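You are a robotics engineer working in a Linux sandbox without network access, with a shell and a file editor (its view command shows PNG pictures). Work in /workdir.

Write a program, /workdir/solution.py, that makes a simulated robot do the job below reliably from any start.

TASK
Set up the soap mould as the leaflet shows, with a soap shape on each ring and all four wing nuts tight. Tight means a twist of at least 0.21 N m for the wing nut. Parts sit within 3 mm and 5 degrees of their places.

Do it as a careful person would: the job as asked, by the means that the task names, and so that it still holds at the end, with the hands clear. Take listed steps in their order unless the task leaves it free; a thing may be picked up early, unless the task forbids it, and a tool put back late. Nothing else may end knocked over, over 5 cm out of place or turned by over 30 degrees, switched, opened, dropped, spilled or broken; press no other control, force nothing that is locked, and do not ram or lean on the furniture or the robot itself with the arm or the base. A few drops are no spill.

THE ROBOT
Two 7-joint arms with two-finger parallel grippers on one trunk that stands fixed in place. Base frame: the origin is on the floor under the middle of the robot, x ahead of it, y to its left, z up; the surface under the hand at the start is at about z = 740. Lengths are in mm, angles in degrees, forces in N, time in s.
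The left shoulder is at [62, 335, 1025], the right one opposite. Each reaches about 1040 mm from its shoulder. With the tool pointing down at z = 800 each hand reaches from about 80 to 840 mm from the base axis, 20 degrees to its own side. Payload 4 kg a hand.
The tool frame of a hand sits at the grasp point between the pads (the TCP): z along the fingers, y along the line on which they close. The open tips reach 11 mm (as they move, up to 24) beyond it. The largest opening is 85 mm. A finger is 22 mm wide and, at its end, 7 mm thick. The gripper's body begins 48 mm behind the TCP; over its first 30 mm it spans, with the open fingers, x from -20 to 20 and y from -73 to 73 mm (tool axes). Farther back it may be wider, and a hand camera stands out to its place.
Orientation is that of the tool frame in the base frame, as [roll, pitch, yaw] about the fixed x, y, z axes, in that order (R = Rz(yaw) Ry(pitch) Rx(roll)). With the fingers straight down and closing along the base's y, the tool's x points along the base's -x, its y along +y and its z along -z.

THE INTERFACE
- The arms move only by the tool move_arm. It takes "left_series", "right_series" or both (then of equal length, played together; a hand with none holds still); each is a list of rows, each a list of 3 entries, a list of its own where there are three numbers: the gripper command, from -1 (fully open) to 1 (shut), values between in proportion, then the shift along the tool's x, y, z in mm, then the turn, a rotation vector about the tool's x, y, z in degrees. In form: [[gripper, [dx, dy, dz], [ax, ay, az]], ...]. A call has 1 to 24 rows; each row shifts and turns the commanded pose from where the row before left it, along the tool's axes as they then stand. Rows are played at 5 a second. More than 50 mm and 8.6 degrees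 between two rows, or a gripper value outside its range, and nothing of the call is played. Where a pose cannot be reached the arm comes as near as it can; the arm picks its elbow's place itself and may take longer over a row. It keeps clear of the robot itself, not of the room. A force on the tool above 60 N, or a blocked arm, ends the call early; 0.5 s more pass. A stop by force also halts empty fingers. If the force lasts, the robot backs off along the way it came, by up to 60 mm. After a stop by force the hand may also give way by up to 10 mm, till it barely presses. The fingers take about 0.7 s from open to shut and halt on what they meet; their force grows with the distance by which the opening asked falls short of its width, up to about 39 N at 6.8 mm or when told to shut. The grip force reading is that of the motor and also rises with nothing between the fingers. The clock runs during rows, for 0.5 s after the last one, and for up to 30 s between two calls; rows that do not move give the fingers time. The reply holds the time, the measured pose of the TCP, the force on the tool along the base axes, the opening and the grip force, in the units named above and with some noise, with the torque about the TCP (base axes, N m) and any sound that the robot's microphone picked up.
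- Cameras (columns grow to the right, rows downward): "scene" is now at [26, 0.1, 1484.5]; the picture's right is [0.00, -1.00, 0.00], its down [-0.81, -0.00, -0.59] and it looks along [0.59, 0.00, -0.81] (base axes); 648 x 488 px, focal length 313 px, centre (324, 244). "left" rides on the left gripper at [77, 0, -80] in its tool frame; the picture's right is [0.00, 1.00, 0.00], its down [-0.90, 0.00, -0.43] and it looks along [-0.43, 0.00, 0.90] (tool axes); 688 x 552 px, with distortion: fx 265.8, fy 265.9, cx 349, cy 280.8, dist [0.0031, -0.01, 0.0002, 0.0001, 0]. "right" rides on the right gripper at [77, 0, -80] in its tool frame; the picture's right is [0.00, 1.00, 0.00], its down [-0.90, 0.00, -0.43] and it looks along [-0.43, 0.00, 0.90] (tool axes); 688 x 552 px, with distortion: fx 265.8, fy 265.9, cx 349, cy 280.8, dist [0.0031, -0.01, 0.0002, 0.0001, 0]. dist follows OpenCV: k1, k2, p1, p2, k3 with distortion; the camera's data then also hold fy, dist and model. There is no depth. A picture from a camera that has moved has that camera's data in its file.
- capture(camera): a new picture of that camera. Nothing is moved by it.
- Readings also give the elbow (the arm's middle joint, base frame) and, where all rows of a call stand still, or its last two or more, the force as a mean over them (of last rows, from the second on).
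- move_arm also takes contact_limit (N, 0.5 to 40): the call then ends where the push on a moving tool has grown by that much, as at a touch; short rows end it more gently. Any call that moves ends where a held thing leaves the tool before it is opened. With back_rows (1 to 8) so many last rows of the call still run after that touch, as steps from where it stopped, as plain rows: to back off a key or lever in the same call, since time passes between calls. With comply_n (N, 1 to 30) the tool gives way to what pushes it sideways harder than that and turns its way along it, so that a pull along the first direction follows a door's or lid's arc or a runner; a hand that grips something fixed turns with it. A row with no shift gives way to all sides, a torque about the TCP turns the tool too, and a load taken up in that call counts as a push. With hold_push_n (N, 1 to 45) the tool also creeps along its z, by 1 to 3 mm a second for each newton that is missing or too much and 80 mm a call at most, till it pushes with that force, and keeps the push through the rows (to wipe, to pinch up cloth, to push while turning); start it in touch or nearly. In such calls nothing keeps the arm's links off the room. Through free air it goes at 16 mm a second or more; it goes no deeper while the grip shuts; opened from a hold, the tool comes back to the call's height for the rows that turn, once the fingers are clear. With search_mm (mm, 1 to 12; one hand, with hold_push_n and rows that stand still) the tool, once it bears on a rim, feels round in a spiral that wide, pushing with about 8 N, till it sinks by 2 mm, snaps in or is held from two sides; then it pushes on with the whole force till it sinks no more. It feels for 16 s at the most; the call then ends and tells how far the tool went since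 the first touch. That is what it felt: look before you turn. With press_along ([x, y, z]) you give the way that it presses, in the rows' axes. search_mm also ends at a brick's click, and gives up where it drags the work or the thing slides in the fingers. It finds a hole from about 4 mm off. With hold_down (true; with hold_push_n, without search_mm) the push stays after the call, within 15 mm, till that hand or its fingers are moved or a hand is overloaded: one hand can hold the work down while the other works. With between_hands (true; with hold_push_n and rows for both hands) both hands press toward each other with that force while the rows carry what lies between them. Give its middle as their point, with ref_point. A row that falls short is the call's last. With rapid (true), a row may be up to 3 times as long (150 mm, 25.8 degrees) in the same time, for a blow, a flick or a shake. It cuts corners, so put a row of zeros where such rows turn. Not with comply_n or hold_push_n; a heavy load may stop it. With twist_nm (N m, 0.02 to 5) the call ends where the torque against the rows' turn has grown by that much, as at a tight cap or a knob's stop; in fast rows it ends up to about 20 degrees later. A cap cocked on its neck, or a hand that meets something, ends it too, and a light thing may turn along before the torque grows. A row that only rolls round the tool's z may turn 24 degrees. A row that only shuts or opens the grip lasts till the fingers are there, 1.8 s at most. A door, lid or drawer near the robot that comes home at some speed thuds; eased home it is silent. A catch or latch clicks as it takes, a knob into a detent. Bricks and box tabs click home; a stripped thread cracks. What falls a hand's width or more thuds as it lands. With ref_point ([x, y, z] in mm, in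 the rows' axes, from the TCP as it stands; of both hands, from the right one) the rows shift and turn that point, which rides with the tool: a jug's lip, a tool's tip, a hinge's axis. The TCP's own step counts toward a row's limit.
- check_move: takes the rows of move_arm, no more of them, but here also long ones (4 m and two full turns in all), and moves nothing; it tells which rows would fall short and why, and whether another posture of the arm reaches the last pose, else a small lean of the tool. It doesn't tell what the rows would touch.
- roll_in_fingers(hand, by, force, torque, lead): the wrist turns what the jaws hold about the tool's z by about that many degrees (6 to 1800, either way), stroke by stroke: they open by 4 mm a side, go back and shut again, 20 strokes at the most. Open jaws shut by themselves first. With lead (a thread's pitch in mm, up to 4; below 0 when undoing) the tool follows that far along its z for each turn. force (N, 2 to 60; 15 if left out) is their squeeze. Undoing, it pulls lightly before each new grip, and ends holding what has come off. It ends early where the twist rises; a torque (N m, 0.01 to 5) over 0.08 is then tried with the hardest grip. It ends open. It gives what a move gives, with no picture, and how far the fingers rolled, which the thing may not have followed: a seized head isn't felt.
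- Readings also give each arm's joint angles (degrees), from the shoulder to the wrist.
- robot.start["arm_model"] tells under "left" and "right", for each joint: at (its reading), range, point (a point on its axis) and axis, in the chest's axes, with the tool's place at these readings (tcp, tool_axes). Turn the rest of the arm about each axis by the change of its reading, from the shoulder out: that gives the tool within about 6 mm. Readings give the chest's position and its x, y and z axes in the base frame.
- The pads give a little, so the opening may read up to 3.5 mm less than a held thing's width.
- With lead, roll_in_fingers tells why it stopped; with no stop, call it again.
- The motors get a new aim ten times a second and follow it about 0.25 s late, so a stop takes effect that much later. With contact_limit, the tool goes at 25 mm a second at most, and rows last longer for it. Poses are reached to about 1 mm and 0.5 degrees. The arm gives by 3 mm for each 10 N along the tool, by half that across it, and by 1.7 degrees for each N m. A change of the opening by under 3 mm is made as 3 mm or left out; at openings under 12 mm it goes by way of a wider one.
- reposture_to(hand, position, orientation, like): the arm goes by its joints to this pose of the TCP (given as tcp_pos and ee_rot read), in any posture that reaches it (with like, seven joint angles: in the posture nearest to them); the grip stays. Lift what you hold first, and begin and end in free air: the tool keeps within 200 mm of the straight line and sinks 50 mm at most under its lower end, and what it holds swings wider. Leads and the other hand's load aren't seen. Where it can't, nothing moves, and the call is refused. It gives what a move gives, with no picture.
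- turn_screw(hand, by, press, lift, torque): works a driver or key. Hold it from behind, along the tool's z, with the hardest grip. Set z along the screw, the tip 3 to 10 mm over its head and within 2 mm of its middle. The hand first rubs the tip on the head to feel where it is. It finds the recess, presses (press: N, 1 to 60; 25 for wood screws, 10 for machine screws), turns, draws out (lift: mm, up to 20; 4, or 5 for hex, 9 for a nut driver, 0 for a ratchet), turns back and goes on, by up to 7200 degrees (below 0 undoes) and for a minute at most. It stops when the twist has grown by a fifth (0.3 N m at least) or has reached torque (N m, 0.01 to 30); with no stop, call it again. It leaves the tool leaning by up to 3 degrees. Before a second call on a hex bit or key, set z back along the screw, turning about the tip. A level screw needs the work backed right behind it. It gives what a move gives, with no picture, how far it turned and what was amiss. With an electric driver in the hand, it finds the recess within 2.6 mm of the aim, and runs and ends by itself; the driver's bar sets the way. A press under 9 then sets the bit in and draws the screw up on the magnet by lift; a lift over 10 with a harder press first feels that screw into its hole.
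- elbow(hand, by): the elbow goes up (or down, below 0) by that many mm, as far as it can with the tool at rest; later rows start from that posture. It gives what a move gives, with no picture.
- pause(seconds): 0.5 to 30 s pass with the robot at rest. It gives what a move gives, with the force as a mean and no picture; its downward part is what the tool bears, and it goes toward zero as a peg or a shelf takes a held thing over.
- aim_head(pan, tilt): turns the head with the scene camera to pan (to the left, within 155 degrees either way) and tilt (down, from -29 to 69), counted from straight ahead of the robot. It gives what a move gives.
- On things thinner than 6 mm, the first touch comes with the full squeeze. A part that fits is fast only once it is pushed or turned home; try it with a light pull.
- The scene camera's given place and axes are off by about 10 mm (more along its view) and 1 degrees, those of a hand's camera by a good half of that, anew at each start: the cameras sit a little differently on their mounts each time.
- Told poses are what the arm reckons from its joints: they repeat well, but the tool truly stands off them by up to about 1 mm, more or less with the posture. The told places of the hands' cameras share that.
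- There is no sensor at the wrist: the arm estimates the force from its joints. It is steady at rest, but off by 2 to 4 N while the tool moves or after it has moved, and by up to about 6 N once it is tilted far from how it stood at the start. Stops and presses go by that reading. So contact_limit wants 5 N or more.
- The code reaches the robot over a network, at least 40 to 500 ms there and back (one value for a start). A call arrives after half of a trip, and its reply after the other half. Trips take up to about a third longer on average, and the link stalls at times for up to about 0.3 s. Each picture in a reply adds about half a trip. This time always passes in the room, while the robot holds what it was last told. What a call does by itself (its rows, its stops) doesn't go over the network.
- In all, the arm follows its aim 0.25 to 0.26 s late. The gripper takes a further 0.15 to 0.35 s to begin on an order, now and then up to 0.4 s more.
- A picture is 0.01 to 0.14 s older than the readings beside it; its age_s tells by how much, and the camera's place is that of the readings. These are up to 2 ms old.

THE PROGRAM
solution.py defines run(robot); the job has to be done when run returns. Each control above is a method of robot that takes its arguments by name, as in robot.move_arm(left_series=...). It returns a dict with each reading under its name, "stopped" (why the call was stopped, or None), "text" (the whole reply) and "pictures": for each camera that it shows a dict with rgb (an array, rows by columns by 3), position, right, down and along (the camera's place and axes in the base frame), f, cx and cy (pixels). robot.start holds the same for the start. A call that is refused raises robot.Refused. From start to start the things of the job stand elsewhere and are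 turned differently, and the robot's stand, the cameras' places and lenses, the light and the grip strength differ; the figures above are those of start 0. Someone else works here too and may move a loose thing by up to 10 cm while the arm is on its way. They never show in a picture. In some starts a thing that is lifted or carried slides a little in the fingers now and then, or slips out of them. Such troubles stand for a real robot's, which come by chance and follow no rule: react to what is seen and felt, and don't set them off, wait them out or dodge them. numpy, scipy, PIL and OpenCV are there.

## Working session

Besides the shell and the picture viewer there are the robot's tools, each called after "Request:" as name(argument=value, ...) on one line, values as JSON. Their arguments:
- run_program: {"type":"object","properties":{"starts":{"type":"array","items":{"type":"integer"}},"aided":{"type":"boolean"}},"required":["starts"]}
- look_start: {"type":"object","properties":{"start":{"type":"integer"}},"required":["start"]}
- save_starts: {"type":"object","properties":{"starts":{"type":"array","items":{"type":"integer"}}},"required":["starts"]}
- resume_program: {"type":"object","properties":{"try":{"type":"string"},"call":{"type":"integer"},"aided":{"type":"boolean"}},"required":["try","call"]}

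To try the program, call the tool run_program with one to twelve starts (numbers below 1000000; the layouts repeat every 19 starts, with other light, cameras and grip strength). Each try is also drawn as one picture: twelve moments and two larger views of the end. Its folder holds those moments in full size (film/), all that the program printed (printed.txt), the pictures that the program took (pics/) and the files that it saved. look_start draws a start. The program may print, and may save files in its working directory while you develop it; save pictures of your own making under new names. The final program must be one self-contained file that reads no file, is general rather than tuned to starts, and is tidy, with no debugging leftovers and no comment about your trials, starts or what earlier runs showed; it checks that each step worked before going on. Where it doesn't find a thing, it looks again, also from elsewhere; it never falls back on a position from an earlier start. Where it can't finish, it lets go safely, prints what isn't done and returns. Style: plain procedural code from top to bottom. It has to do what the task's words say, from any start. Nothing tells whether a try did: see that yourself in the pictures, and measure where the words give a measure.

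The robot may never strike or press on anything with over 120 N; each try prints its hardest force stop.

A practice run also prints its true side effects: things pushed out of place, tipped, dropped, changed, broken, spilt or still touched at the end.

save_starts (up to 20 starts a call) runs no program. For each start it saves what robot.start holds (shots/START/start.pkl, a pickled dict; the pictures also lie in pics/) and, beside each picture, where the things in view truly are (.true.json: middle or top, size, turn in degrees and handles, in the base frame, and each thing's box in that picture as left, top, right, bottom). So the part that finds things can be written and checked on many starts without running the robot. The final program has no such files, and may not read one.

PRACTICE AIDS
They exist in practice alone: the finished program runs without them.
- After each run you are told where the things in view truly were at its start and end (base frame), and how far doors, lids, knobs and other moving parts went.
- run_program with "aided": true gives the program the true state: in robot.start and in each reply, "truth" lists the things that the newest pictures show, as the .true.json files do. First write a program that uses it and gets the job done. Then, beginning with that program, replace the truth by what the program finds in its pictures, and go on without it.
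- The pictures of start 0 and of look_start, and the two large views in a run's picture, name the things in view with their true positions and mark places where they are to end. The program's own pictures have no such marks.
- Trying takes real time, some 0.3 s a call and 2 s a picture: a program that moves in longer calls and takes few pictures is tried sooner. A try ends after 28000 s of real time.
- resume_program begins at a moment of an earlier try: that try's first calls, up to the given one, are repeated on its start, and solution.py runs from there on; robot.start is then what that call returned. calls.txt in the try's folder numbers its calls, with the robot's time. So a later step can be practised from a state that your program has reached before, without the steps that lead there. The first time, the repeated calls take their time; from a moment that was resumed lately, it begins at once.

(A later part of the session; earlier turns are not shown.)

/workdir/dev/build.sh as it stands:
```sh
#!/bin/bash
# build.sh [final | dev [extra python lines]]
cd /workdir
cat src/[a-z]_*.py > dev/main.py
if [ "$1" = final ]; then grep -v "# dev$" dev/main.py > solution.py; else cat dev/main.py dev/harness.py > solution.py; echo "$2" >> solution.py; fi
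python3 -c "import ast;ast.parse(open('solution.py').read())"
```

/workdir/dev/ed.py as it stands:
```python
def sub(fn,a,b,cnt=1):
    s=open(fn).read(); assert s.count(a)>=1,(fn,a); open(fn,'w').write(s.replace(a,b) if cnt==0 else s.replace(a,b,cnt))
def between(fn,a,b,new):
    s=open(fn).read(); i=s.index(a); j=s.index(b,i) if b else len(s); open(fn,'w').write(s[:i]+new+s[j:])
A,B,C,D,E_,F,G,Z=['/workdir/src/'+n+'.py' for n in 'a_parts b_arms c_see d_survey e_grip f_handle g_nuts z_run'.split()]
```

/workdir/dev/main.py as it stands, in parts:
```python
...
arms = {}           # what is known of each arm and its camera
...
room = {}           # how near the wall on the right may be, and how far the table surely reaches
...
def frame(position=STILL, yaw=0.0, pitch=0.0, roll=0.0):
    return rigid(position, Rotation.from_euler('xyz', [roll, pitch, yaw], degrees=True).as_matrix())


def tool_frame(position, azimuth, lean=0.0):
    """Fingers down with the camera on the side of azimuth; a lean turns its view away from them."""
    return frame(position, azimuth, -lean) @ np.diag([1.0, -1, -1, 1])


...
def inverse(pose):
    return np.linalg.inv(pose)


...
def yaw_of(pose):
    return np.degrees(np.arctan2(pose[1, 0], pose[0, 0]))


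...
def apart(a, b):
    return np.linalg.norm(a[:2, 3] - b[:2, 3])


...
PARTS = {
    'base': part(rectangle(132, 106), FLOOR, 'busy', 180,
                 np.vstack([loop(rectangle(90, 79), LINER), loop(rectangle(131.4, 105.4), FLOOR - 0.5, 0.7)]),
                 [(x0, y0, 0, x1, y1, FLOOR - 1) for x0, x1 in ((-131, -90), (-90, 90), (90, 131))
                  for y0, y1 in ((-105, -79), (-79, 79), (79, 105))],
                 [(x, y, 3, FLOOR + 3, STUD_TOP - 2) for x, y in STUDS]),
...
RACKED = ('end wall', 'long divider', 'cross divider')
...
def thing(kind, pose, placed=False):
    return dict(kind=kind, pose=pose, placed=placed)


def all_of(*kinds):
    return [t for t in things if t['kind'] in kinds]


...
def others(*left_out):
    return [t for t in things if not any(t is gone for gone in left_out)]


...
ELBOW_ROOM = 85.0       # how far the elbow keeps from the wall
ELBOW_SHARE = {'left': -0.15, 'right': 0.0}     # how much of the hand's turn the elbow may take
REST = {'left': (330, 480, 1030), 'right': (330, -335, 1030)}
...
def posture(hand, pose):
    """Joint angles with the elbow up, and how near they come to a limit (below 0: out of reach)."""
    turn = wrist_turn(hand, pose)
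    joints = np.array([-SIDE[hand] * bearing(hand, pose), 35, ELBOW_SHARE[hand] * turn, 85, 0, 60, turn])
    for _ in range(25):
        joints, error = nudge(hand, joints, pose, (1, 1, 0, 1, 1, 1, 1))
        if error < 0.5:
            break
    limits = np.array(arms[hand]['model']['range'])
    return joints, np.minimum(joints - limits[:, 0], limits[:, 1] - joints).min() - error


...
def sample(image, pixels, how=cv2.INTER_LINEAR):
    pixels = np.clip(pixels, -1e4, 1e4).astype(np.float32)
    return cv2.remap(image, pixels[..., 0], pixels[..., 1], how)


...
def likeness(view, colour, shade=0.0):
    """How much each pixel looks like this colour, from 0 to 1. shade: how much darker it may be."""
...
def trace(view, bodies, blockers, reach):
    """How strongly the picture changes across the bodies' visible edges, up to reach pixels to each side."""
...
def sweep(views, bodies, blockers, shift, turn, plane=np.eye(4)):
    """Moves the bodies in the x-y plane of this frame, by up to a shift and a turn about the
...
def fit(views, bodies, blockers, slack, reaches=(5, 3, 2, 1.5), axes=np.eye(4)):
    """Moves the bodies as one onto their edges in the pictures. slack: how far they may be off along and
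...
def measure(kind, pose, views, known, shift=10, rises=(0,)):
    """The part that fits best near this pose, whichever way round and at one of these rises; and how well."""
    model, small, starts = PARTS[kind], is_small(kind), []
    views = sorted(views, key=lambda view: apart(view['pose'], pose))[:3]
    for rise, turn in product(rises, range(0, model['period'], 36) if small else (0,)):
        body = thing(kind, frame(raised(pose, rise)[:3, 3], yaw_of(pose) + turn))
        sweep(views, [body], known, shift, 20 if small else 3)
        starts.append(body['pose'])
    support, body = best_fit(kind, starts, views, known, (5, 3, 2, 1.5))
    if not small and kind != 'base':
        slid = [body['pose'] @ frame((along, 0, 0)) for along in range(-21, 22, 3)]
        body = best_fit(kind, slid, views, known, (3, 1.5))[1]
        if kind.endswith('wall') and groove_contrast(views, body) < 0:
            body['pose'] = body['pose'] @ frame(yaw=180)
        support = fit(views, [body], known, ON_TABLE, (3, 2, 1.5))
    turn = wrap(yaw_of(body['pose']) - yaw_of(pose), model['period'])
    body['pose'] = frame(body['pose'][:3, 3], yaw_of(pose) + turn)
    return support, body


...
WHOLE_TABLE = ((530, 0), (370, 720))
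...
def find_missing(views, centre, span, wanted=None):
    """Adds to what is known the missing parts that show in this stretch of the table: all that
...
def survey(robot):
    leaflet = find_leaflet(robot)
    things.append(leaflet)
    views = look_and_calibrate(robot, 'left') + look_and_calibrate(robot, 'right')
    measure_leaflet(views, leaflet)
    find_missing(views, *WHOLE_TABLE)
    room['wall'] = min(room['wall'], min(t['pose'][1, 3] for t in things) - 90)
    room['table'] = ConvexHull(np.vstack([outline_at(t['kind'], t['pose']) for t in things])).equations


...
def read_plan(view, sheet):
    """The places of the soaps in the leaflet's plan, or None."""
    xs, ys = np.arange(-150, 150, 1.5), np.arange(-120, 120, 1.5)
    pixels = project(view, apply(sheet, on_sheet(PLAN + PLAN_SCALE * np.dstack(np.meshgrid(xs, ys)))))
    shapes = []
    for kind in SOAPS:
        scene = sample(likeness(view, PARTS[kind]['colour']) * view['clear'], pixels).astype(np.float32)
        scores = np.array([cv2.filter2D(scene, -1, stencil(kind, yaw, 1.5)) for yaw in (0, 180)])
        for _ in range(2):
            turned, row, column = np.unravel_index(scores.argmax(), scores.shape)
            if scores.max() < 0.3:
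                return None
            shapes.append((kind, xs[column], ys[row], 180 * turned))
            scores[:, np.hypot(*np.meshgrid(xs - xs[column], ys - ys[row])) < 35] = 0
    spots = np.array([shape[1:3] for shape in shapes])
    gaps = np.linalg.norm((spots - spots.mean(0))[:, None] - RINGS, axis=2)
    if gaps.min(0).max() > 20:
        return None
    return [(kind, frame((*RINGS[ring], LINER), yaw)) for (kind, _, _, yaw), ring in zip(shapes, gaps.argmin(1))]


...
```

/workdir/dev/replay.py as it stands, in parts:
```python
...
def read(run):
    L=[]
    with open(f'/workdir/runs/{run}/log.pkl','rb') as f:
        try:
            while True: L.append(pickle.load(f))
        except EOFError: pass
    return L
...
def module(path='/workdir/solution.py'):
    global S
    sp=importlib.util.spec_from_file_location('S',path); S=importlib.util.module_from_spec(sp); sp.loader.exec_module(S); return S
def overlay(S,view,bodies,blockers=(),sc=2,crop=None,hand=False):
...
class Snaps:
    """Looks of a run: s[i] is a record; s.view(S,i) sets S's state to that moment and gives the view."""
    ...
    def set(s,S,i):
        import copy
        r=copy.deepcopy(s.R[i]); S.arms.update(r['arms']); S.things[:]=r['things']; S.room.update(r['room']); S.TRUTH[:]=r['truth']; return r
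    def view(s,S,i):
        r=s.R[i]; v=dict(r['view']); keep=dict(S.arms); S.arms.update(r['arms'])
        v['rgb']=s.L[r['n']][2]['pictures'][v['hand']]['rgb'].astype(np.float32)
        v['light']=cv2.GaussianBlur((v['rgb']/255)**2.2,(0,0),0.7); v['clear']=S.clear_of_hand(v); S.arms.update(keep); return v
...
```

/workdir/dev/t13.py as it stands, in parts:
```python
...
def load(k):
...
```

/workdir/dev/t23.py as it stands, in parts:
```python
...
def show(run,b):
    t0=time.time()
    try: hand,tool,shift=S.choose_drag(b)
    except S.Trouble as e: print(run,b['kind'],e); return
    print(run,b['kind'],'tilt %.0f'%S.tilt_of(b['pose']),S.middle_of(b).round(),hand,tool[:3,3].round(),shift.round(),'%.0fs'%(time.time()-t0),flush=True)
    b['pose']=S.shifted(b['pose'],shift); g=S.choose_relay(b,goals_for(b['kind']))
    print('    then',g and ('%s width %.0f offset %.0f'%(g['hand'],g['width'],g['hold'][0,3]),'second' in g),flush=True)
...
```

View /workdir/dev/m1.png

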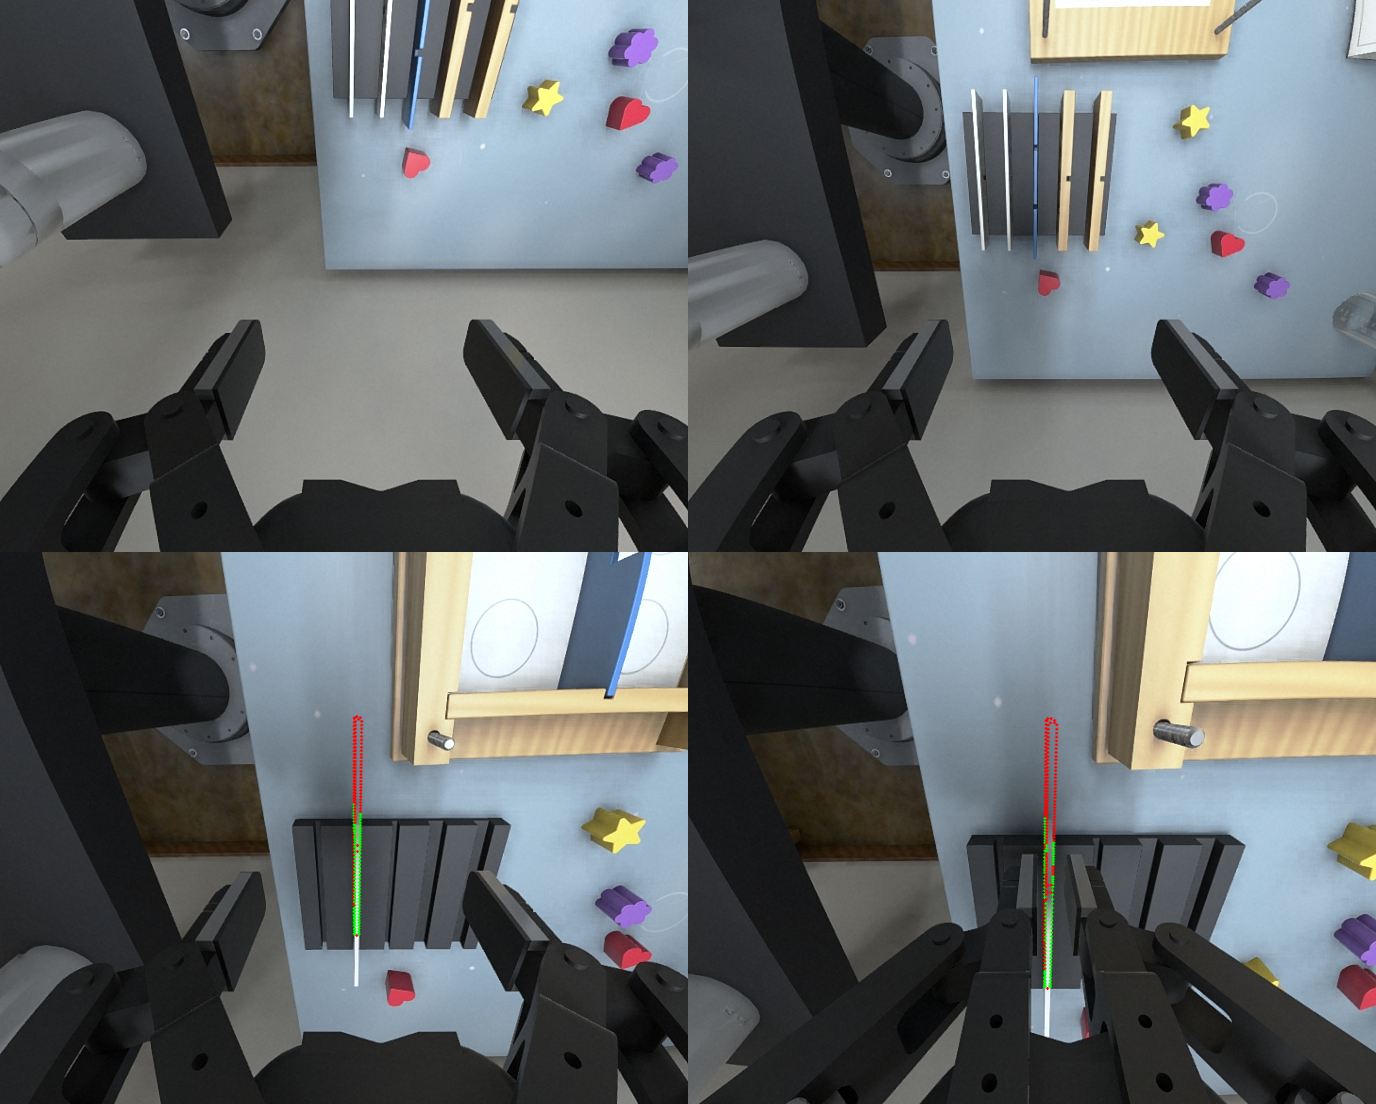

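```bash
cd /workdir && cat > dev/t26.py <<'E'
import sys; sys.path.insert(0,'/workdir/dev')
from replay import *
S=module(); sn=Snaps('032_start210')
ims=[]
for i in (75,76):
    r=sn.set(S,i); v=sn.view(S,i); b=r['body']; known=[t for t in S.things if t is not b]
    print(b['pose'][:3,3],S.yaw_of(b['pose']),[t['kind'] for t in known if S.apart(t['pose'],b['pose'])<150])
    ims.append(overlay(S,v,[b],sc=2,crop=(200,100,520,500)))
    for along in range(-70,41,10):
        t=S.thing(b['kind'],b['pose']@S.frame((along,0,0))); s=S.fit([v],[t],known,S.ON_TABLE,(3,1.5)); print(along,round(s,2),t['pose'][:3,3],round(S.yaw_of(t['pose']),1))
    s,m=S.measure(b['kind'],b['pose'],[v],known); print(s,m['pose'][:3,3])
    ims.append(overlay(S,v,[m],sc=2,crop=(200,100,520,500)))
cv2.imwrite('dev/m1.png',np.hstack(ims[:3]))
E
OMP_NUM_THREADS=1 timeout 300 python3 dev/t26.py
```

```text
[ 409.21 -170.47  748.  ] 89.23049550993156 ['rack']
-70 0.8 [ 409.08 -225.4   748.  ] 89.4
-60 0.82 [ 409.14 -219.79  748.  ] 89.4
-50 0.85 [ 409.19 -214.1   748.  ] 89.4
-40 0.91 [ 409.27 -205.76  748.  ] 89.4
-30 0.85 [ 409.32 -201.61  748.  ] 89.4
-20 0.81 [ 409.48 -186.58  748.  ] 89.5
-10 0.74 [ 409.57 -177.1   748.  ] 89.5
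0 0.69 [ 409.63 -169.51  748.  ] 89.5
10 0.59 [ 409.85 -148.34  748.  ] 89.4
20 0.56 [ 409.94 -139.55  748.  ] 89.4
30 0.54 [ 409.99 -133.33  748.  ] 89.4
40 0.47 [ 410.02 -126.76  748.  ] 89.5
0.5487890993970423 [ 409.93 -139.65  748.  ]
[ 409.93 -139.65  748.  ] 89.45214794638869 ['rack']
-70 0.95 [ 409.37 -205.57  748.  ] 89.5
-60 0.93 [ 409.38 -205.5   748.  ] 89.5
-50 0.83 [ 409.51 -191.29  748.  ] 89.5
-40 0.76 [ 409.68 -172.06  748.  ] 89.5
-30 0.73 [ 409.76 -162.67  748.  ] 89.5
-20 0.62 [ 409.89 -146.47  748.  ] 89.5
-10 0.64 [ 409.88 -149.9   748.  ] 89.5
0 0.59 [ 409.97 -138.52  748.  ] 89.5
10 0.54 [ 410.03 -129.57  748.  ] 89.5
20 0.48 [ 410.12 -119.08  748.  ] 89.5
30 0.42 [ 410.23 -109.79  748.  ] 89.5
40 0.37 [ 410.26 -101.1   748.  ] 89.6
0.6276081750853152 [ 409.87 -149.89  748.  ]
```

View /workdir/dev/m1.png

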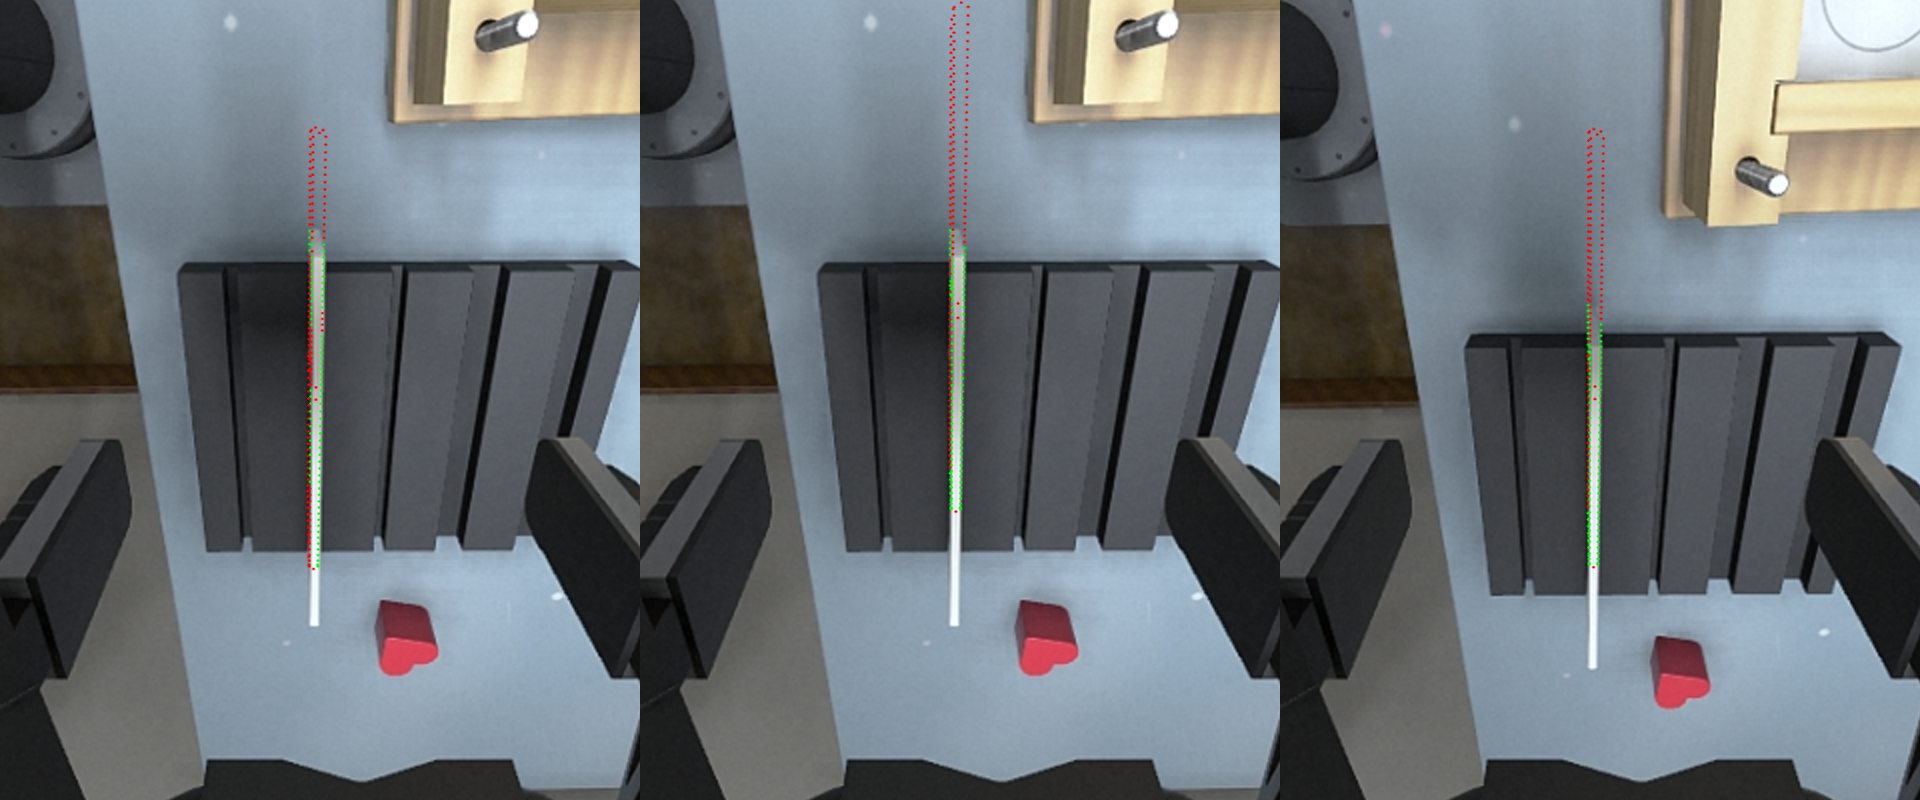

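```bash
cd /workdir && cat > dev/t27.py <<'E'
import sys; sys.path.insert(0,'/workdir/dev')
from replay import *
S=module()
rows=[]
for run,kind in (('032_start213','wing nut'),('032_start215','wing nut')):
    sn=Snaps(run); row=[]
    idx=[i for i,r in enumerate(sn.R) if r['caller']=='see_held' and r['body']['kind']==kind and sn.R[i+1]['above']=='look_around']
    for i in idx:
        j=[k for k in range(i+1,len(sn.R)) if sn.R[k]['caller']=='see_held'][0]
        for k in (i,j):
            r=sn.set(S,k); v=sn.view(S,k); b=r['body']; b['pose']=v['tool']@b['held']; print(run,k,r['n'],v['width'])
            row.append(overlay(S,v,[],sc=4,crop=(289,300,409,420)))
            row.append(overlay(S,v,[b],sc=4,crop=(289,300,409,420),hand=True))
    rows.append(np.hstack(row))
cv2.imwrite('dev/m1.png',np.vstack(rows))
sn=Snaps('032_start211'); 
i=[i for i,r in enumerate(sn.R) if r['caller']=='side_view' and sn.R[i+1]['above']=='look_around'][0]
r=sn.set(S,i); v=sn.view(S,i); v0=sn.view(S,i-1); b=r['body']; print(i,r['n'])
cv2.imwrite('dev/m2.png',np.hstack([overlay(S,x,[b],[t for t in S.things if t is not b],sc=2,crop=c) for x,c in ((v0,(150,50,550,500)),(v,(150,50,550,500)))]))
E
OMP_NUM_THREADS=1 timeout 300 python3 dev/t27.py
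```

```text
032_start213 154 678 14.8
032_start213 163 721 14.8
032_start215 158 691 14.4
032_start215 167 736 14.9
77 318
```

View /workdir/dev/m1.png

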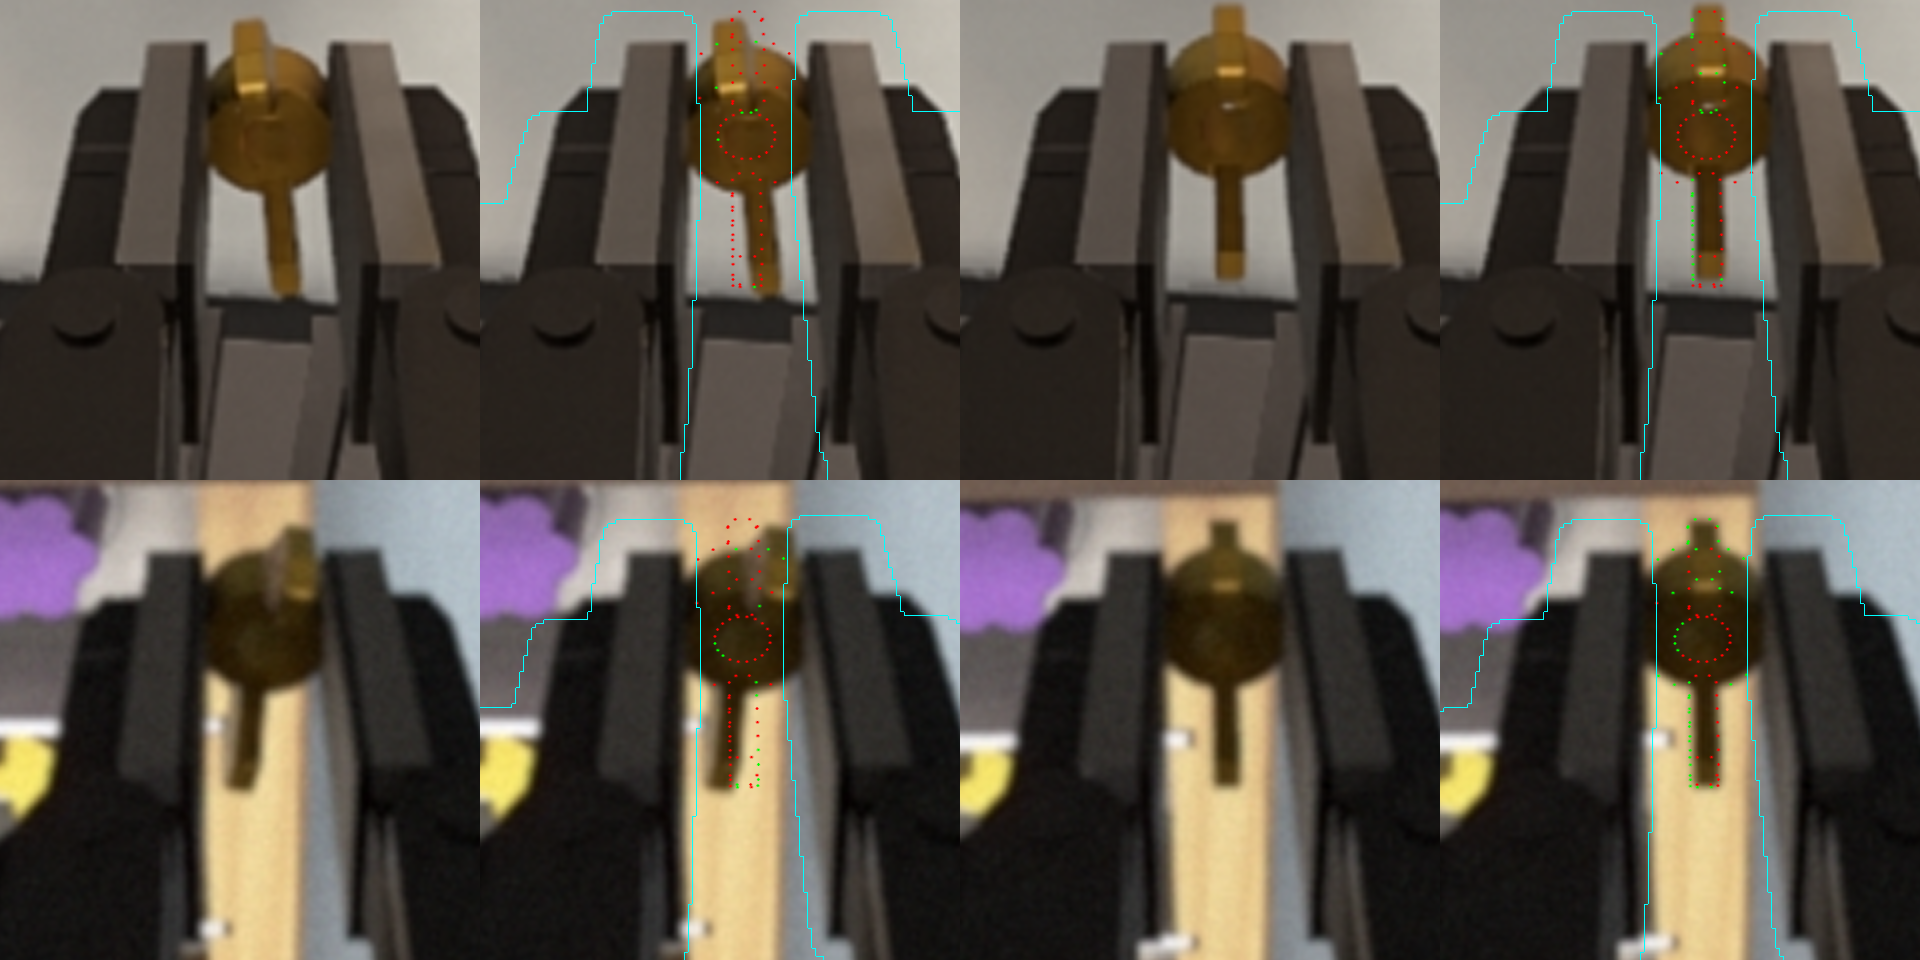

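View /workdir/dev/m2.png

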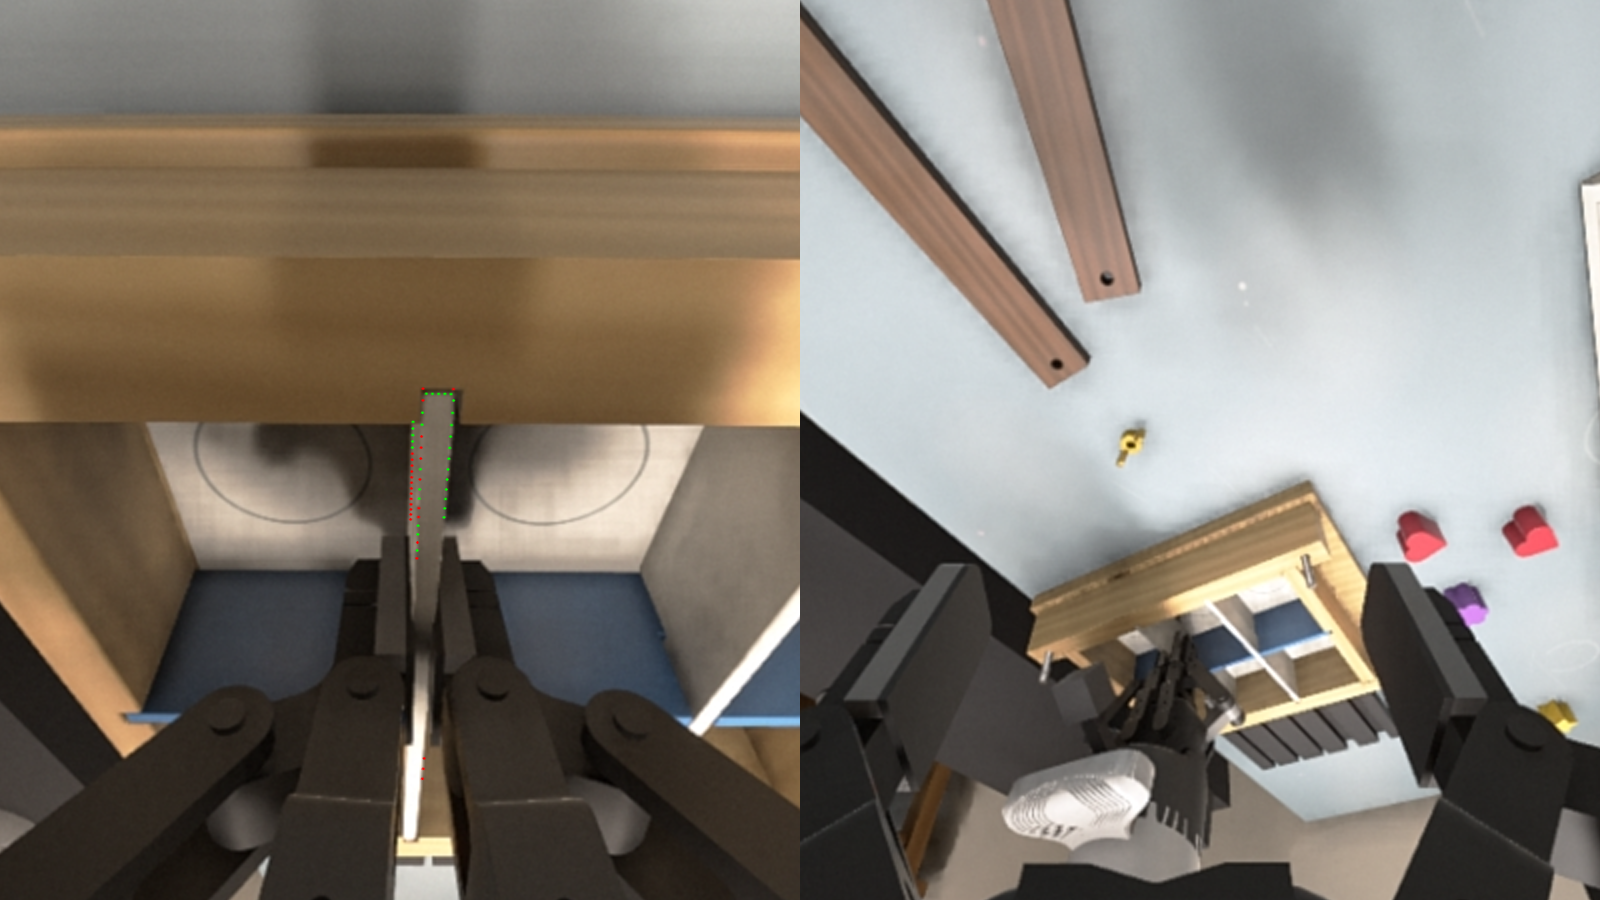

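```bash
cd /workdir && grep -n "SHORT" -B6 -A3 runs/032_start210/debug.txt | cut -c1-260 | head -40; grep -n "SHORT" -B6 -A8 runs/032_start208/debug.txt | cut -c1-260; grep -n "SHORT" -B6 -A8 runs/032_start213/debug.txt | cut -c1-260; python3 - <<'E'
import pickle
L=pickle.load(open('/workdir/runs/032_start210/log.pkl','rb')); print(L['arm_model']['right']['range'])
E
```

```text
745-  # 539 move_arm right {} t 874.9 [577.9, 112.5, 873.1] [179.9, 0.1, 121.6] w 84.8 F [0.8, -2.0, 1.0] M [0.14, 0.15, -0.14]  []
746-  # 540 pause right {'seconds': 0.5} t 876.0 [578.0, 112.5, 873.1] [179.9, 0.1, 121.6] w 84.8 F [0.8, -1.9, 1.1] M [0.12, 0.15, -0.15]  []
747-      standing flower 0.81 at [579.1 112.5 770.5] 151.8
748-      miss flower [ 0.5  0.6 -0. ] [0.  0.  0.6]
749-flower right 125  
750-  # 542 move_arm right {} t 881.3 [774.2, -349.5, 891.7] [179.8, 0.0, 84.5] w 84.8 F [0.1, -1.6, -1.3] M [0.07, 0.2, -0.13]  ['right hand out of reach, approached as far as the arm can: row 17 (row 17: joint 4 at its end (1 is at the shoulder); short by 8.
751:      SHORT right [ 781. -350.  857.] [ 774. -350.  892.] [ -1.9  75.1 -13.1   2.9  13.  101.9  85.8]
752-  # 543 move_arm right {} t 885.6 [421.1, -328.8, 1029.5] [179.9, 0.0, 84.5] w 84.8 F [0.7, -0.9, 1.3] M [0.09, 0.15, -0.14]  []
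753-  # 544 reposture_to right {'position': [420.0, -330.0, 1030.0], 'orientation': [180.0, 0.0, 84.37880947279153]} t 888.0 [420.1, -329.7, 1029.8] [179.9, 0.0, 84.5] w 84.8 F [0.1, -1.0, 0.0] M [0.03, -0.04, -0.01]  []
754-  # 545 move_arm right {} t 891.6 [774.7, -351.2, 889.1] [179.9, 0.0, 84.1] w 84.8 F [-1.2, -0.7, 1.5] M [-0.02, -0.15, -0.08]  ['right hand out of reach, approached as far as the arm can: row 11 (row 11: joint 4 at its end (1 is at the shoulder); short by
--
767-  # 561 pause right {'seconds': 0.5} t 920.2 [666.9, -213.8, 979.8] [-179.9, 0.0, -46.1] w 84.8 F [0.1, -1.4, 0.8] M [-0.01, 0.15, -0.22]  []
768-  # 563 move_arm right {} t 924.0 [736.5, -212.8, 979.9] [-180.0, 0.1, -131.3] w 84.8 F [-0.4, -1.3, 0.0] M [0.04, -0.13, -0.26]  ['right hand out of reach, approached as far as the arm can: row 14 (row 14: joint 4 at its end (1 is at the shoulder); short 
769-  # 564 pause right {'seconds': 0.5} t 925.1 [736.5, -212.6, 979.9] [-180.0, 0.1, -131.3] w 84.8 F [-0.4, -1.3, 0.0] M [0.03, -0.13, -0.26]  []
770-      stock flower 0.90 at [ 781.3 -350.4  752. ] -6.1
771-flower right 124  
772-  # 566 move_arm right {} t 932.5 [775.9, -349.6, 890.1] [-179.6, 0.2, -156.1] w 84.8 F [-0.2, -1.5, 1.2] M [0.12, -0.17, 0.02]  ['right hand out of reach, approached as far as the arm can: row 10 (row 10: joint 4 at its end (1 is at the shoulder); short b
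773:      SHORT right [ 781. -350.  857.] [ 776. -350.  890.] [  -0.6   74.9   43.7    2.1  -43.1  103.2 -153.9]
774-  # 567 move_arm right {} t 937.0 [420.7, -331.6, 1030.6] [-180.0, 0.1, -156.1] w 84.8 F [0.7, -2.2, 0.3] M [0.43, -0.06, -0.24]  []
775-  # 568 reposture_to right {'position': [420.0, -330.0, 1030.0], 'orientation': [-180.0, 0.0, -156.11133700256173]} t 941.1 [420.4, -330.3, 1029.8] [179.7, 0.1, -156.0] w 84.8 F [0.3, -1.0, 0.1] M [0.0, 0.1, -0.2]  []
776-  # 569 move_arm right {} t 944.6 [774.9, -351.0, 889.7] [-179.8, 0.1, -156.4] w 84.8 F [-0.8, -0.9, 0.4] M [0.04, -0.15, 0.04]  ['right hand out of reach, approached as far as the arm can: row 11 (row 11: joint 4 at its end (1 is at the shoulder); short b
1162-  # 876 move_arm left {} t 1466.0 [682.3, -137.5, 928.7] [-179.5, -23.8, -45.7] w 85.3 F [-1.1, -0.2, -0.4] M [0.02, -0.2, 0.04]  []
1163-  # 877 pause right {'seconds': 0.5} t 1467.1 [329.4, -335.3, 1030.1] [179.9, -0.4, 89.8] w 85.3 F [-1.5, 0.3, 0.6] M [-0.06, -0.28, 0.01]  []
1164-      standing wing nut 0.78 at [ 685.4 -140.9  825.3] 44.8
1165-      miss wing nut [ 0.6 -0.6 -0. ] [-0.1  0.  -0. ]
1166-wing nut left 132  
1167-  # 879 move_arm left {} t 1479.2 [722.2, 143.4, 890.1] [-179.8, 10.4, -169.7] w 85.3 F [0.1, -0.4, 0.9] M [0.23, 0.15, 0.08]  ['left hand out of reach, approached as far as the arm can: row 21 (row 21: joint 6, 7 at its end (1 is at the shoulder); short 
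1168:      SHORT left [792. 154. 859.] [722. 143. 890.] [  34.1   92.2  141.9   54.2 -127.8  117.6  175.4]
1169-  # 880 move_arm left {} t 1480.0 [721.1, 143.3, 891.1] [-179.8, 10.4, -169.6] w 85.3 F [0.6, -0.4, 2.0] M [0.23, 0.31, 0.05]  ['left hand out of reach, approached as far as the arm can: row 1 (row 1: joint 6, 7 at its end (1 is at the shoulder); short by
1170-  # 881 reposture_to left {'position': [420.0, 153.96456771601356, 1030.0], 'orientation': [179.99999999999997, 0.0, -173.87162047693428]} t 1488.3 [420.0, 153.9, 1030.6] [-179.9, 0.1, -173.8] w 85.3 F [0.0, 0.6, -0.5] M [-0.16, -0.09, 0.05]  []
1171-  # 882 move_arm left {} t 1491.8 [792.6, 153.9, 860.6] [-180.0, 12.3, -173.9] w 85.3 F [1.3, 0.1, 0.6] M [-0.08, 0.34, 0.03]  []
1172-  # 883 pause right {'seconds': 0.5} t 1492.9 [329.5, -335.2, 1030.1] [179.9, -0.4, 89.8] w 85.3 F [-3.1, 0.2, 0.2] M [-0.03, -0.5, -0.06]  []
1173-      hover wing nut 0.87 at [793.7 155.  749. ] 5.3
1174-  # 885 move_arm left {} t 1494.8 [791.2, 153.9, 797.6] [179.9, 12.0, -174.8] w 23.2 F [0.4, 1.1, 1.8] M [-0.24, 0.27, 0.02]  []
1175-  # 886 pause right {'seconds': 0.5} t 1495.9 [329.4, -335.3, 1030.1] [179.9, -0.4, 89.8] w 85.3 F [-3.4, 0.3, -0.1] M [-0.1, -0.58, -0.09]  []
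1176-      near wing nut 0.90 at [794.2 154.9 749. ] 5.4
706-  # 506 move_arm right {} t 854.2 [831.5, -161.5, 797.6] [179.7, 19.9, 162.2] w 40.0 F [-2.1, 0.5, -1.3] M [-0.13, -0.38, -0.06]  []
707-  # 507 move_arm right {'contact_limit': 8} t 856.1 [830.5, -161.9, 773.8] [-179.8, 20.0, 162.4] w 39.6 F [0.3, 1.6, 0.3] M [-0.37, 0.03, -0.03]  []
708-  # 508 move_arm right {} t 857.8 [830.5, -162.0, 773.9] [-179.8, 20.0, 162.4] w 30.4 F [0.1, 1.7, 0.3] M [-0.37, 0.03, -0.01]  []
709-      width 30.4 30.2
710-  # 509 move_arm right {} t 859.1 [830.7, -162.3, 794.9] [-179.8, 20.0, 162.4] w 30.4 F [0.4, 1.8, -1.3] M [-0.41, 0.09, -0.07]  []
711-  # 510 move_arm right {} t 864.3 [647.5, -57.8, 890.1] [179.9, 19.9, 75.7] w 30.4 F [-0.6, 0.1, -0.3] M [0.04, -0.19, -0.02]  ['right hand out of reach, approached as far as the arm can: row 21 (row 21: joint 4 at its end (1 is at the shoulder); short by 
712:      SHORT right [585. 178. 893.] [648. -58. 890.] [ 31.5  76.6   8.5   2.2   6.9 114.8  49.4]
713-  # 511 move_arm right {} t 867.4 [419.5, -58.2, 1029.8] [-180.0, 0.0, 75.8] w 30.4 F [0.5, 1.4, -0.8] M [-0.07, -0.01, 0.17]  []
714-  # 512 reposture_to right {'position': [420.0, -50.0, 1030.0], 'orientation': [-180.0, 0.0, -120.0886823873568]} t 878.2 [420.6, -50.3, 1030.7] [-179.8, 0.0, -119.8] w 30.4 F [-1.2, 0.5, -1.0] M [-0.02, -0.3, -0.24]  []
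715-  # 513 move_arm right {} t 880.7 [584.9, 177.6, 891.5] [179.7, 19.8, -120.4] w 30.4 F [-1.7, -1.0, 1.0] M [0.2, -0.26, 0.13]  []
716-  # 514 pause right {'seconds': 0.5} t 881.9 [585.0, 178.0, 891.8] [179.7, 19.8, -120.4] w 30.4 F [-1.7, -1.0, 0.8] M [0.23, -0.24, 0.15]  []
717-      trials [0.81, 0.77, 0.77, 0.75]
718-      held 0.81 mould 0.70 slid [-1.6  0.2 -0. ] [ 0.  -0.   0.1]
719-             flower 0.81 at [587.4 182.7 869.6] 89.6
720-      off [ -0.6  -0.5 -49.4] [-0.1 -0.4  0.3]
[[-175.0, 175.0], [-126.0, 126.0], [-175.0, 175.0], [2.0, 145.0], [-175.0, 175.0], [-117.0, 117.0], [-175.0, 175.0]]
```

```bash
cd /workdir && head -3 dev/t1[0-9].py dev/t2[1-4].py | cut -c1-200; sed -n '/^def measure_in_hand/,/^def take/p' src/f_handle.py; sed -n '/^def side_view/,/^def measure_in_hand/p' src/f_handle.py;  sed -n '/^def see_standing/,/^def centre_soap/p' src/f_handle.py
```

```text
==> dev/t10.py <==
import sys,pickle,time; sys.path.insert(0,'dev')
from main import *
class R:

==> dev/t11.py <==
import sys; sys.path.insert(0,'dev')
from cam0 import *
corr=np.r_[3.36,4.65,0.06,np.radians([0.24,-0.51,0.06])]

==> dev/t12.py <==
import sys; sys.path.insert(0,'dev')
from cam0 import *
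import main as m

==> dev/t13.py <==
import sys,pickle,time,json; sys.path.insert(0,'dev')
from main import *
class R:

==> dev/t14.py <==
# random loose nuts / soaps round an assembled mould: can they be gripped at all?
import sys; sys.path.insert(0,'dev')
from t13 import *

==> dev/t15.py <==
# whole plan on real surveys; "mc" adds random tight nuts
import sys,pickle,time; sys.path.insert(0,'dev')
from main import *

==> dev/t16.py <==
import sys; sys.path.insert(0,'/workdir/dev')
from fb import *
S=module()

==> dev/t17.py <==
# simulate joint paths of handovers for plates lying anywhere
import sys; sys.path.insert(0,'/workdir/dev')
from t16 import *

==> dev/t18.py <==
# groove side of fallen walls
import sys; sys.path.insert(0,'/workdir/dev')
from replay import *

==> dev/t19.py <==
import sys; sys.path.insert(0,'/workdir/dev')
from replay import *
S=module(); ims=[]

==> dev/t21.py <==
import sys,time,io,contextlib; sys.path.insert(0,'/workdir/dev')
from replay import *
for run in sys.argv[1:]:

==> dev/t22.py <==
# grips for the fallen parts of 028/029
import sys; sys.path.insert(0,'/workdir/dev')
import t19,time

==> dev/t23.py <==
import sys; sys.path.insert(0,'/workdir/dev')
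from t22 import *
def show(run,b):

==> dev/t24.py <==
import sys; sys.path.insert(0,'/workdir/dev')
from t22 import *
for run,vs,b,tr in t19.cases():
def measure_in_hand(views, body):
    """Updates how the part sits in the fingers, and tells how well it is seen there. The hand's own
    camera, whose view comes first, tells little of its height and tilt."""
    tool, results = views[0]['tool'], []
    trials = [(0, 0, (1, 1, 0, 0, 0, 1) if len(views) == 1 else (3, 1, 3, 0, 3, 1))]
    if len(views) > 1 or body['kind'] not in RACKED:
        trials += [(shift, turn, (3, 1, 3, 0, 3, 1)) for shift, turn in ((8, 6), (14, 22), (24, 8))]
    for shift, turn, slack in trials:
        seen = thing(body['kind'], tool @ body['held'])
        if shift:
            sweep(views[-1:], [seen], others(body), shift, turn, tool[:, [2, 0, 1, 3]])
        fit(views, [seen], others(body), slack, (5, 3, 2, 1.5, 1.5), tool)
        support = np.mean([fit([view], [dict(seen)], others(body), np.zeros(6), (1.5,)) for view in views])
        results.append((support - 0.06 * (shift > 0) - 0.005 * apart(seen['pose'], tool @ body['held']), seen))
    print('      trials', [round(float(r[0]), 2) for r in results])  # dev
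    support, seen = max(results, key=lambda result: result[0])
    body.update(pose=seen['pose'], held=inverse(tool) @ seen['pose'])
    return support


def take(robot, body, grip):
def side_view(robot, hand, held):
    """A picture from the watching hand, its pose set right by the mould in it; none if that does not show."""
    view, seen = look(robot, hand), [dict(t) for t in mould()]
    sweep([view], seen, [held], 5, 1)
    support = fit([view], seen, [held], (5, 5, 2, 0.2, 0.2, 3))
    print('      side view %.2f' % support, twist_between(all_of('base')[0]['pose'], seen[0]['pose'])[:3].round(1))  # dev
    view['pose'] = all_of('base')[0]['pose'] @ inverse(seen[0]['pose']) @ view['pose']
    return [view] if support > 0.45 else []


def measure_in_hand(views, body):
def see_standing(robot, hand, body, anchor, place):
    """Measures the mould, and the part at the height of its place. Tells how well it is seen there."""
    view = look(robot, hand)
    body['pose'] = anchor['pose'] @ place
    fit([view], mould(), [body], ON_MOULD)
    body['pose'] = anchor['pose'] @ place
    if body['kind'] == 'wing nut':
        body['pose'] = measure('wing nut', body['pose'], [view], mould(), shift=3)[1]['pose']
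    elif body['kind'] in SOAPS:
        sweep([view], [body], mould(), 8, 8)
    support = fit([view], [body], mould(), (2, 2, 0, 0, 0, 2))
    report('standing', support, body)  # dev
    return support


def centre_soap(robot, hand, body, anchor, place):
```

```bash
cd /workdir && cat dev/t15.py; python3 - <<'E'
exec(open('/workdir/dev/ed.py').read())
# leaflet in shade
sub(D,"sample(likeness(view, PARTS[kind]['colour']) * view['clear'], pixels)","sample(likeness(view, PARTS[kind]['colour'], 0.6) * view['clear'], pixels)")
# wider slide
sub(C,"for along in range(-21, 22, 3)]","for along in range(-21, 22, 3)]")
sub(C,"""        slid = [body['pose'] @ frame((along, 0, 0)) for along in range(-21, 22, 3)]
""","""        given = (inverse(body['pose']) @ pose)[0, 3]
        slid = [body['pose'] @ frame((given + along, 0, 0)) for along in range(-45, 46, 3)]
""")
# second look at the rack
sub(D,"""    find_missing(views, *WHOLE_TABLE)
    room['wall']""","""    find_missing(views, *WHOLE_TABLE)
    for rack in all_of('rack'):
        find_missing(views, rack['pose'][:2, 3], (80, 80))
    room['wall']""")
# blind watcher
sub(F,'''its pose set right by the mould in it; none if that does not show."""''','''its pose set right by the mould in it; none unless mould and part show."""''')
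sub(F,"return [view] if support > 0.45 else []","return [view] if support > 0.45 and trace(view, [held], others(held), 1) else []")
# nut turned between the pads
sub(F,"""    trials = [(0, 0, (1, 1, 0, 0, 0, 1) if len(views) == 1 else (3, 1, 3, 0, 3, 1))]
    if len(views) > 1 or body['kind'] not in RACKED:
        trials += [(shift, turn, (3, 1, 3, 0, 3, 1)) for shift, turn in ((8, 6), (14, 22), (24, 8))]
    for shift, turn, slack in trials:
        seen = thing(body['kind'], tool @ body['held'])
""","""    trials = [(0, 0, (1, 1, 0, 0, 0, 1) if len(views) == 1 else (3, 1, 3, 0, 3, 1))]
    if len(views) > 1 or body['kind'] not in RACKED:
        trials += [(shift, turn, (3, 1, 3, 0, 3, 1)) for shift, turn in ((8, 6), (14, 22), (24, 8))]
    for shift, turn, slack in trials:
        seen = thing(body['kind'], tool @ body['held'])
        if body['kind'] == 'wing nut':
            sweep(views, [seen], others(body), 1.5, 25, seen['pose'])
""")
# elbow stretch
sub(B,"""    limits = np.array(arms[hand]['model']['range'])
""","""    limits = np.array(arms[hand]['model']['range'])
    limits[3, 0] = LEAST_BEND
""")
sub(B,"ELBOW_SHARE =","LEAST_BEND = 14.0       # of the elbow: at full stretch the arm falls short of its model\nELBOW_SHARE =")
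E
dev/build.sh dev "VERBOSE=True"; cat > dev/t28.py <<'E'
import sys; sys.path.insert(0,'/workdir/dev')
from replay import *
S=module(); sn=Snaps('032_start210'); sn.set(S,len(sn.R)-1)
for x in (750,760,765,770,775,781,790):
    print(x,[ (S.posture('right',S.tool_frame((x,-350,890),a))[0][3].round(1), round(S.posture('right',S.tool_frame((x,-350,890),a))[1],1)) for a in (84,-156)])
E
OMP_NUM_THREADS=1 timeout 300 python3 dev/t28.py
```

```text
# whole plan on real surveys; "mc" adds random tight nuts
import sys,pickle,time; sys.path.insert(0,'dev')
from main import *
V=pickle.load(open('dev/surveys.pkl','rb')); rng=np.random.default_rng(1)
jobs=[('long wall',frame((0,y,FLOOR),a)) for y,a in ((-90,0),(90,180))]+[('end wall',frame((x,0,FLOOR),a)) for x,a in ((97,90),(-97,-90))]+[('long divider',frame((0,0,LINER)))]+[('cross divider',frame((x,0,LINER),90)) for x in (31,-31)]
jobs+=[(k,frame((s*x,s*41,LINER),90+90*s)) for k,x in (('flower',-62),('star',0),('heart',62)) for s in (1,-1)]+[('clamp bar',frame((x,0,RIM),90)) for x in (112,-112)]+[('wing nut',frame((x,y,THREAD))) for x,y in STUDS]
for run in list(V)[int(sys.argv[1])::2]:
    a,t,r=V[run]; arms.update(a); things[:]=t; room.update(r); base=all_of('base')[0]['pose']; out=[]; t0=time.time(); first=[dict(x) for x in things]
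    for kind,place in jobs:
        goals=[base@place@frame(yaw=t) for t in range(0,360,45 if kind=='wing nut' else PARTS[kind]['period'])]
        o=[x for x in [(choose_grip(b,goals),b) for b in loose(kind)] if x[0]]
        if not o:
            o=[x for x in [(choose_relay(b,goals),b) for b in loose(kind)] if x[0]]
            if not o: out.append(kind+':NONE'); continue
            g,b=max(o,key=lambda x:x[0]['score']); b['pose']=g['goal']; out.append('RELAY%s%d'%(g['hand'][0],g['score'])); o=[(choose_grip(b,goals),b)]
        g,b=max(o,key=lambda x:x[0]['score'])
        lean=np.degrees(np.arccos(min(1,-g["hold"][2,2])))
        if g['score']<90: out.append('%s%s%d/%d'%(kind[:2],g['hand'][0].upper(),g['score'],lean))
        b['pose']=g['goal']; b['placed']=True
    n=bad=0
    while n<12:
        p=frame((rng.uniform(250,800),rng.uniform(-50,450),TABLE),rng.uniform(0,360))
        gaps={o['kind']+str(i):np.maximum(PARTS[o['kind']]['bulk'][:,:2]-l,l-PARTS[o['kind']]['bulk'][:,3:5]).max(1).min() for i,o in enumerate(first) if o['kind'] in('base','leaflet') for l in [apply(inverse(o['pose']),p[:3,3])[:2]]}
        if not 38<min(gaps.values())<55 or apply(inverse(all_of('leaflet')[0]['pose']),p[:3,3])[0]>70: continue
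        n+=1
        if not any(grips_for(thing('wing nut',p),things)): bad+=1; out.append('[bad %s %s]'%(p[:2,3].round(),[int(g) for g in gaps.values()]))
    print(run[4:],' '.join(out),round(time.time()-t0),flush=True)
750 [(np.float64(29.1), np.float64(15.0)), (np.float64(29.1), np.float64(15.1))]
760 [(np.float64(22.1), np.float64(7.8)), (np.float64(22.2), np.float64(7.9))]
765 [(np.float64(17.6), np.float64(3.6)), (np.float64(17.7), np.float64(3.7))]
770 [(np.float64(11.5), np.float64(-2.6)), (np.float64(11.7), np.float64(-2.4))]
775 [(np.float64(2.2), np.float64(-12.8)), (np.float64(1.9), np.float64(-13.0))]
781 [(np.float64(19.6), np.float64(-1.6)), (np.float64(3.8), np.float64(-24.0))]
790 [(np.float64(-15.6), np.float64(-49.6)), (np.float64(-15.9), np.float64(-50.3))]
```

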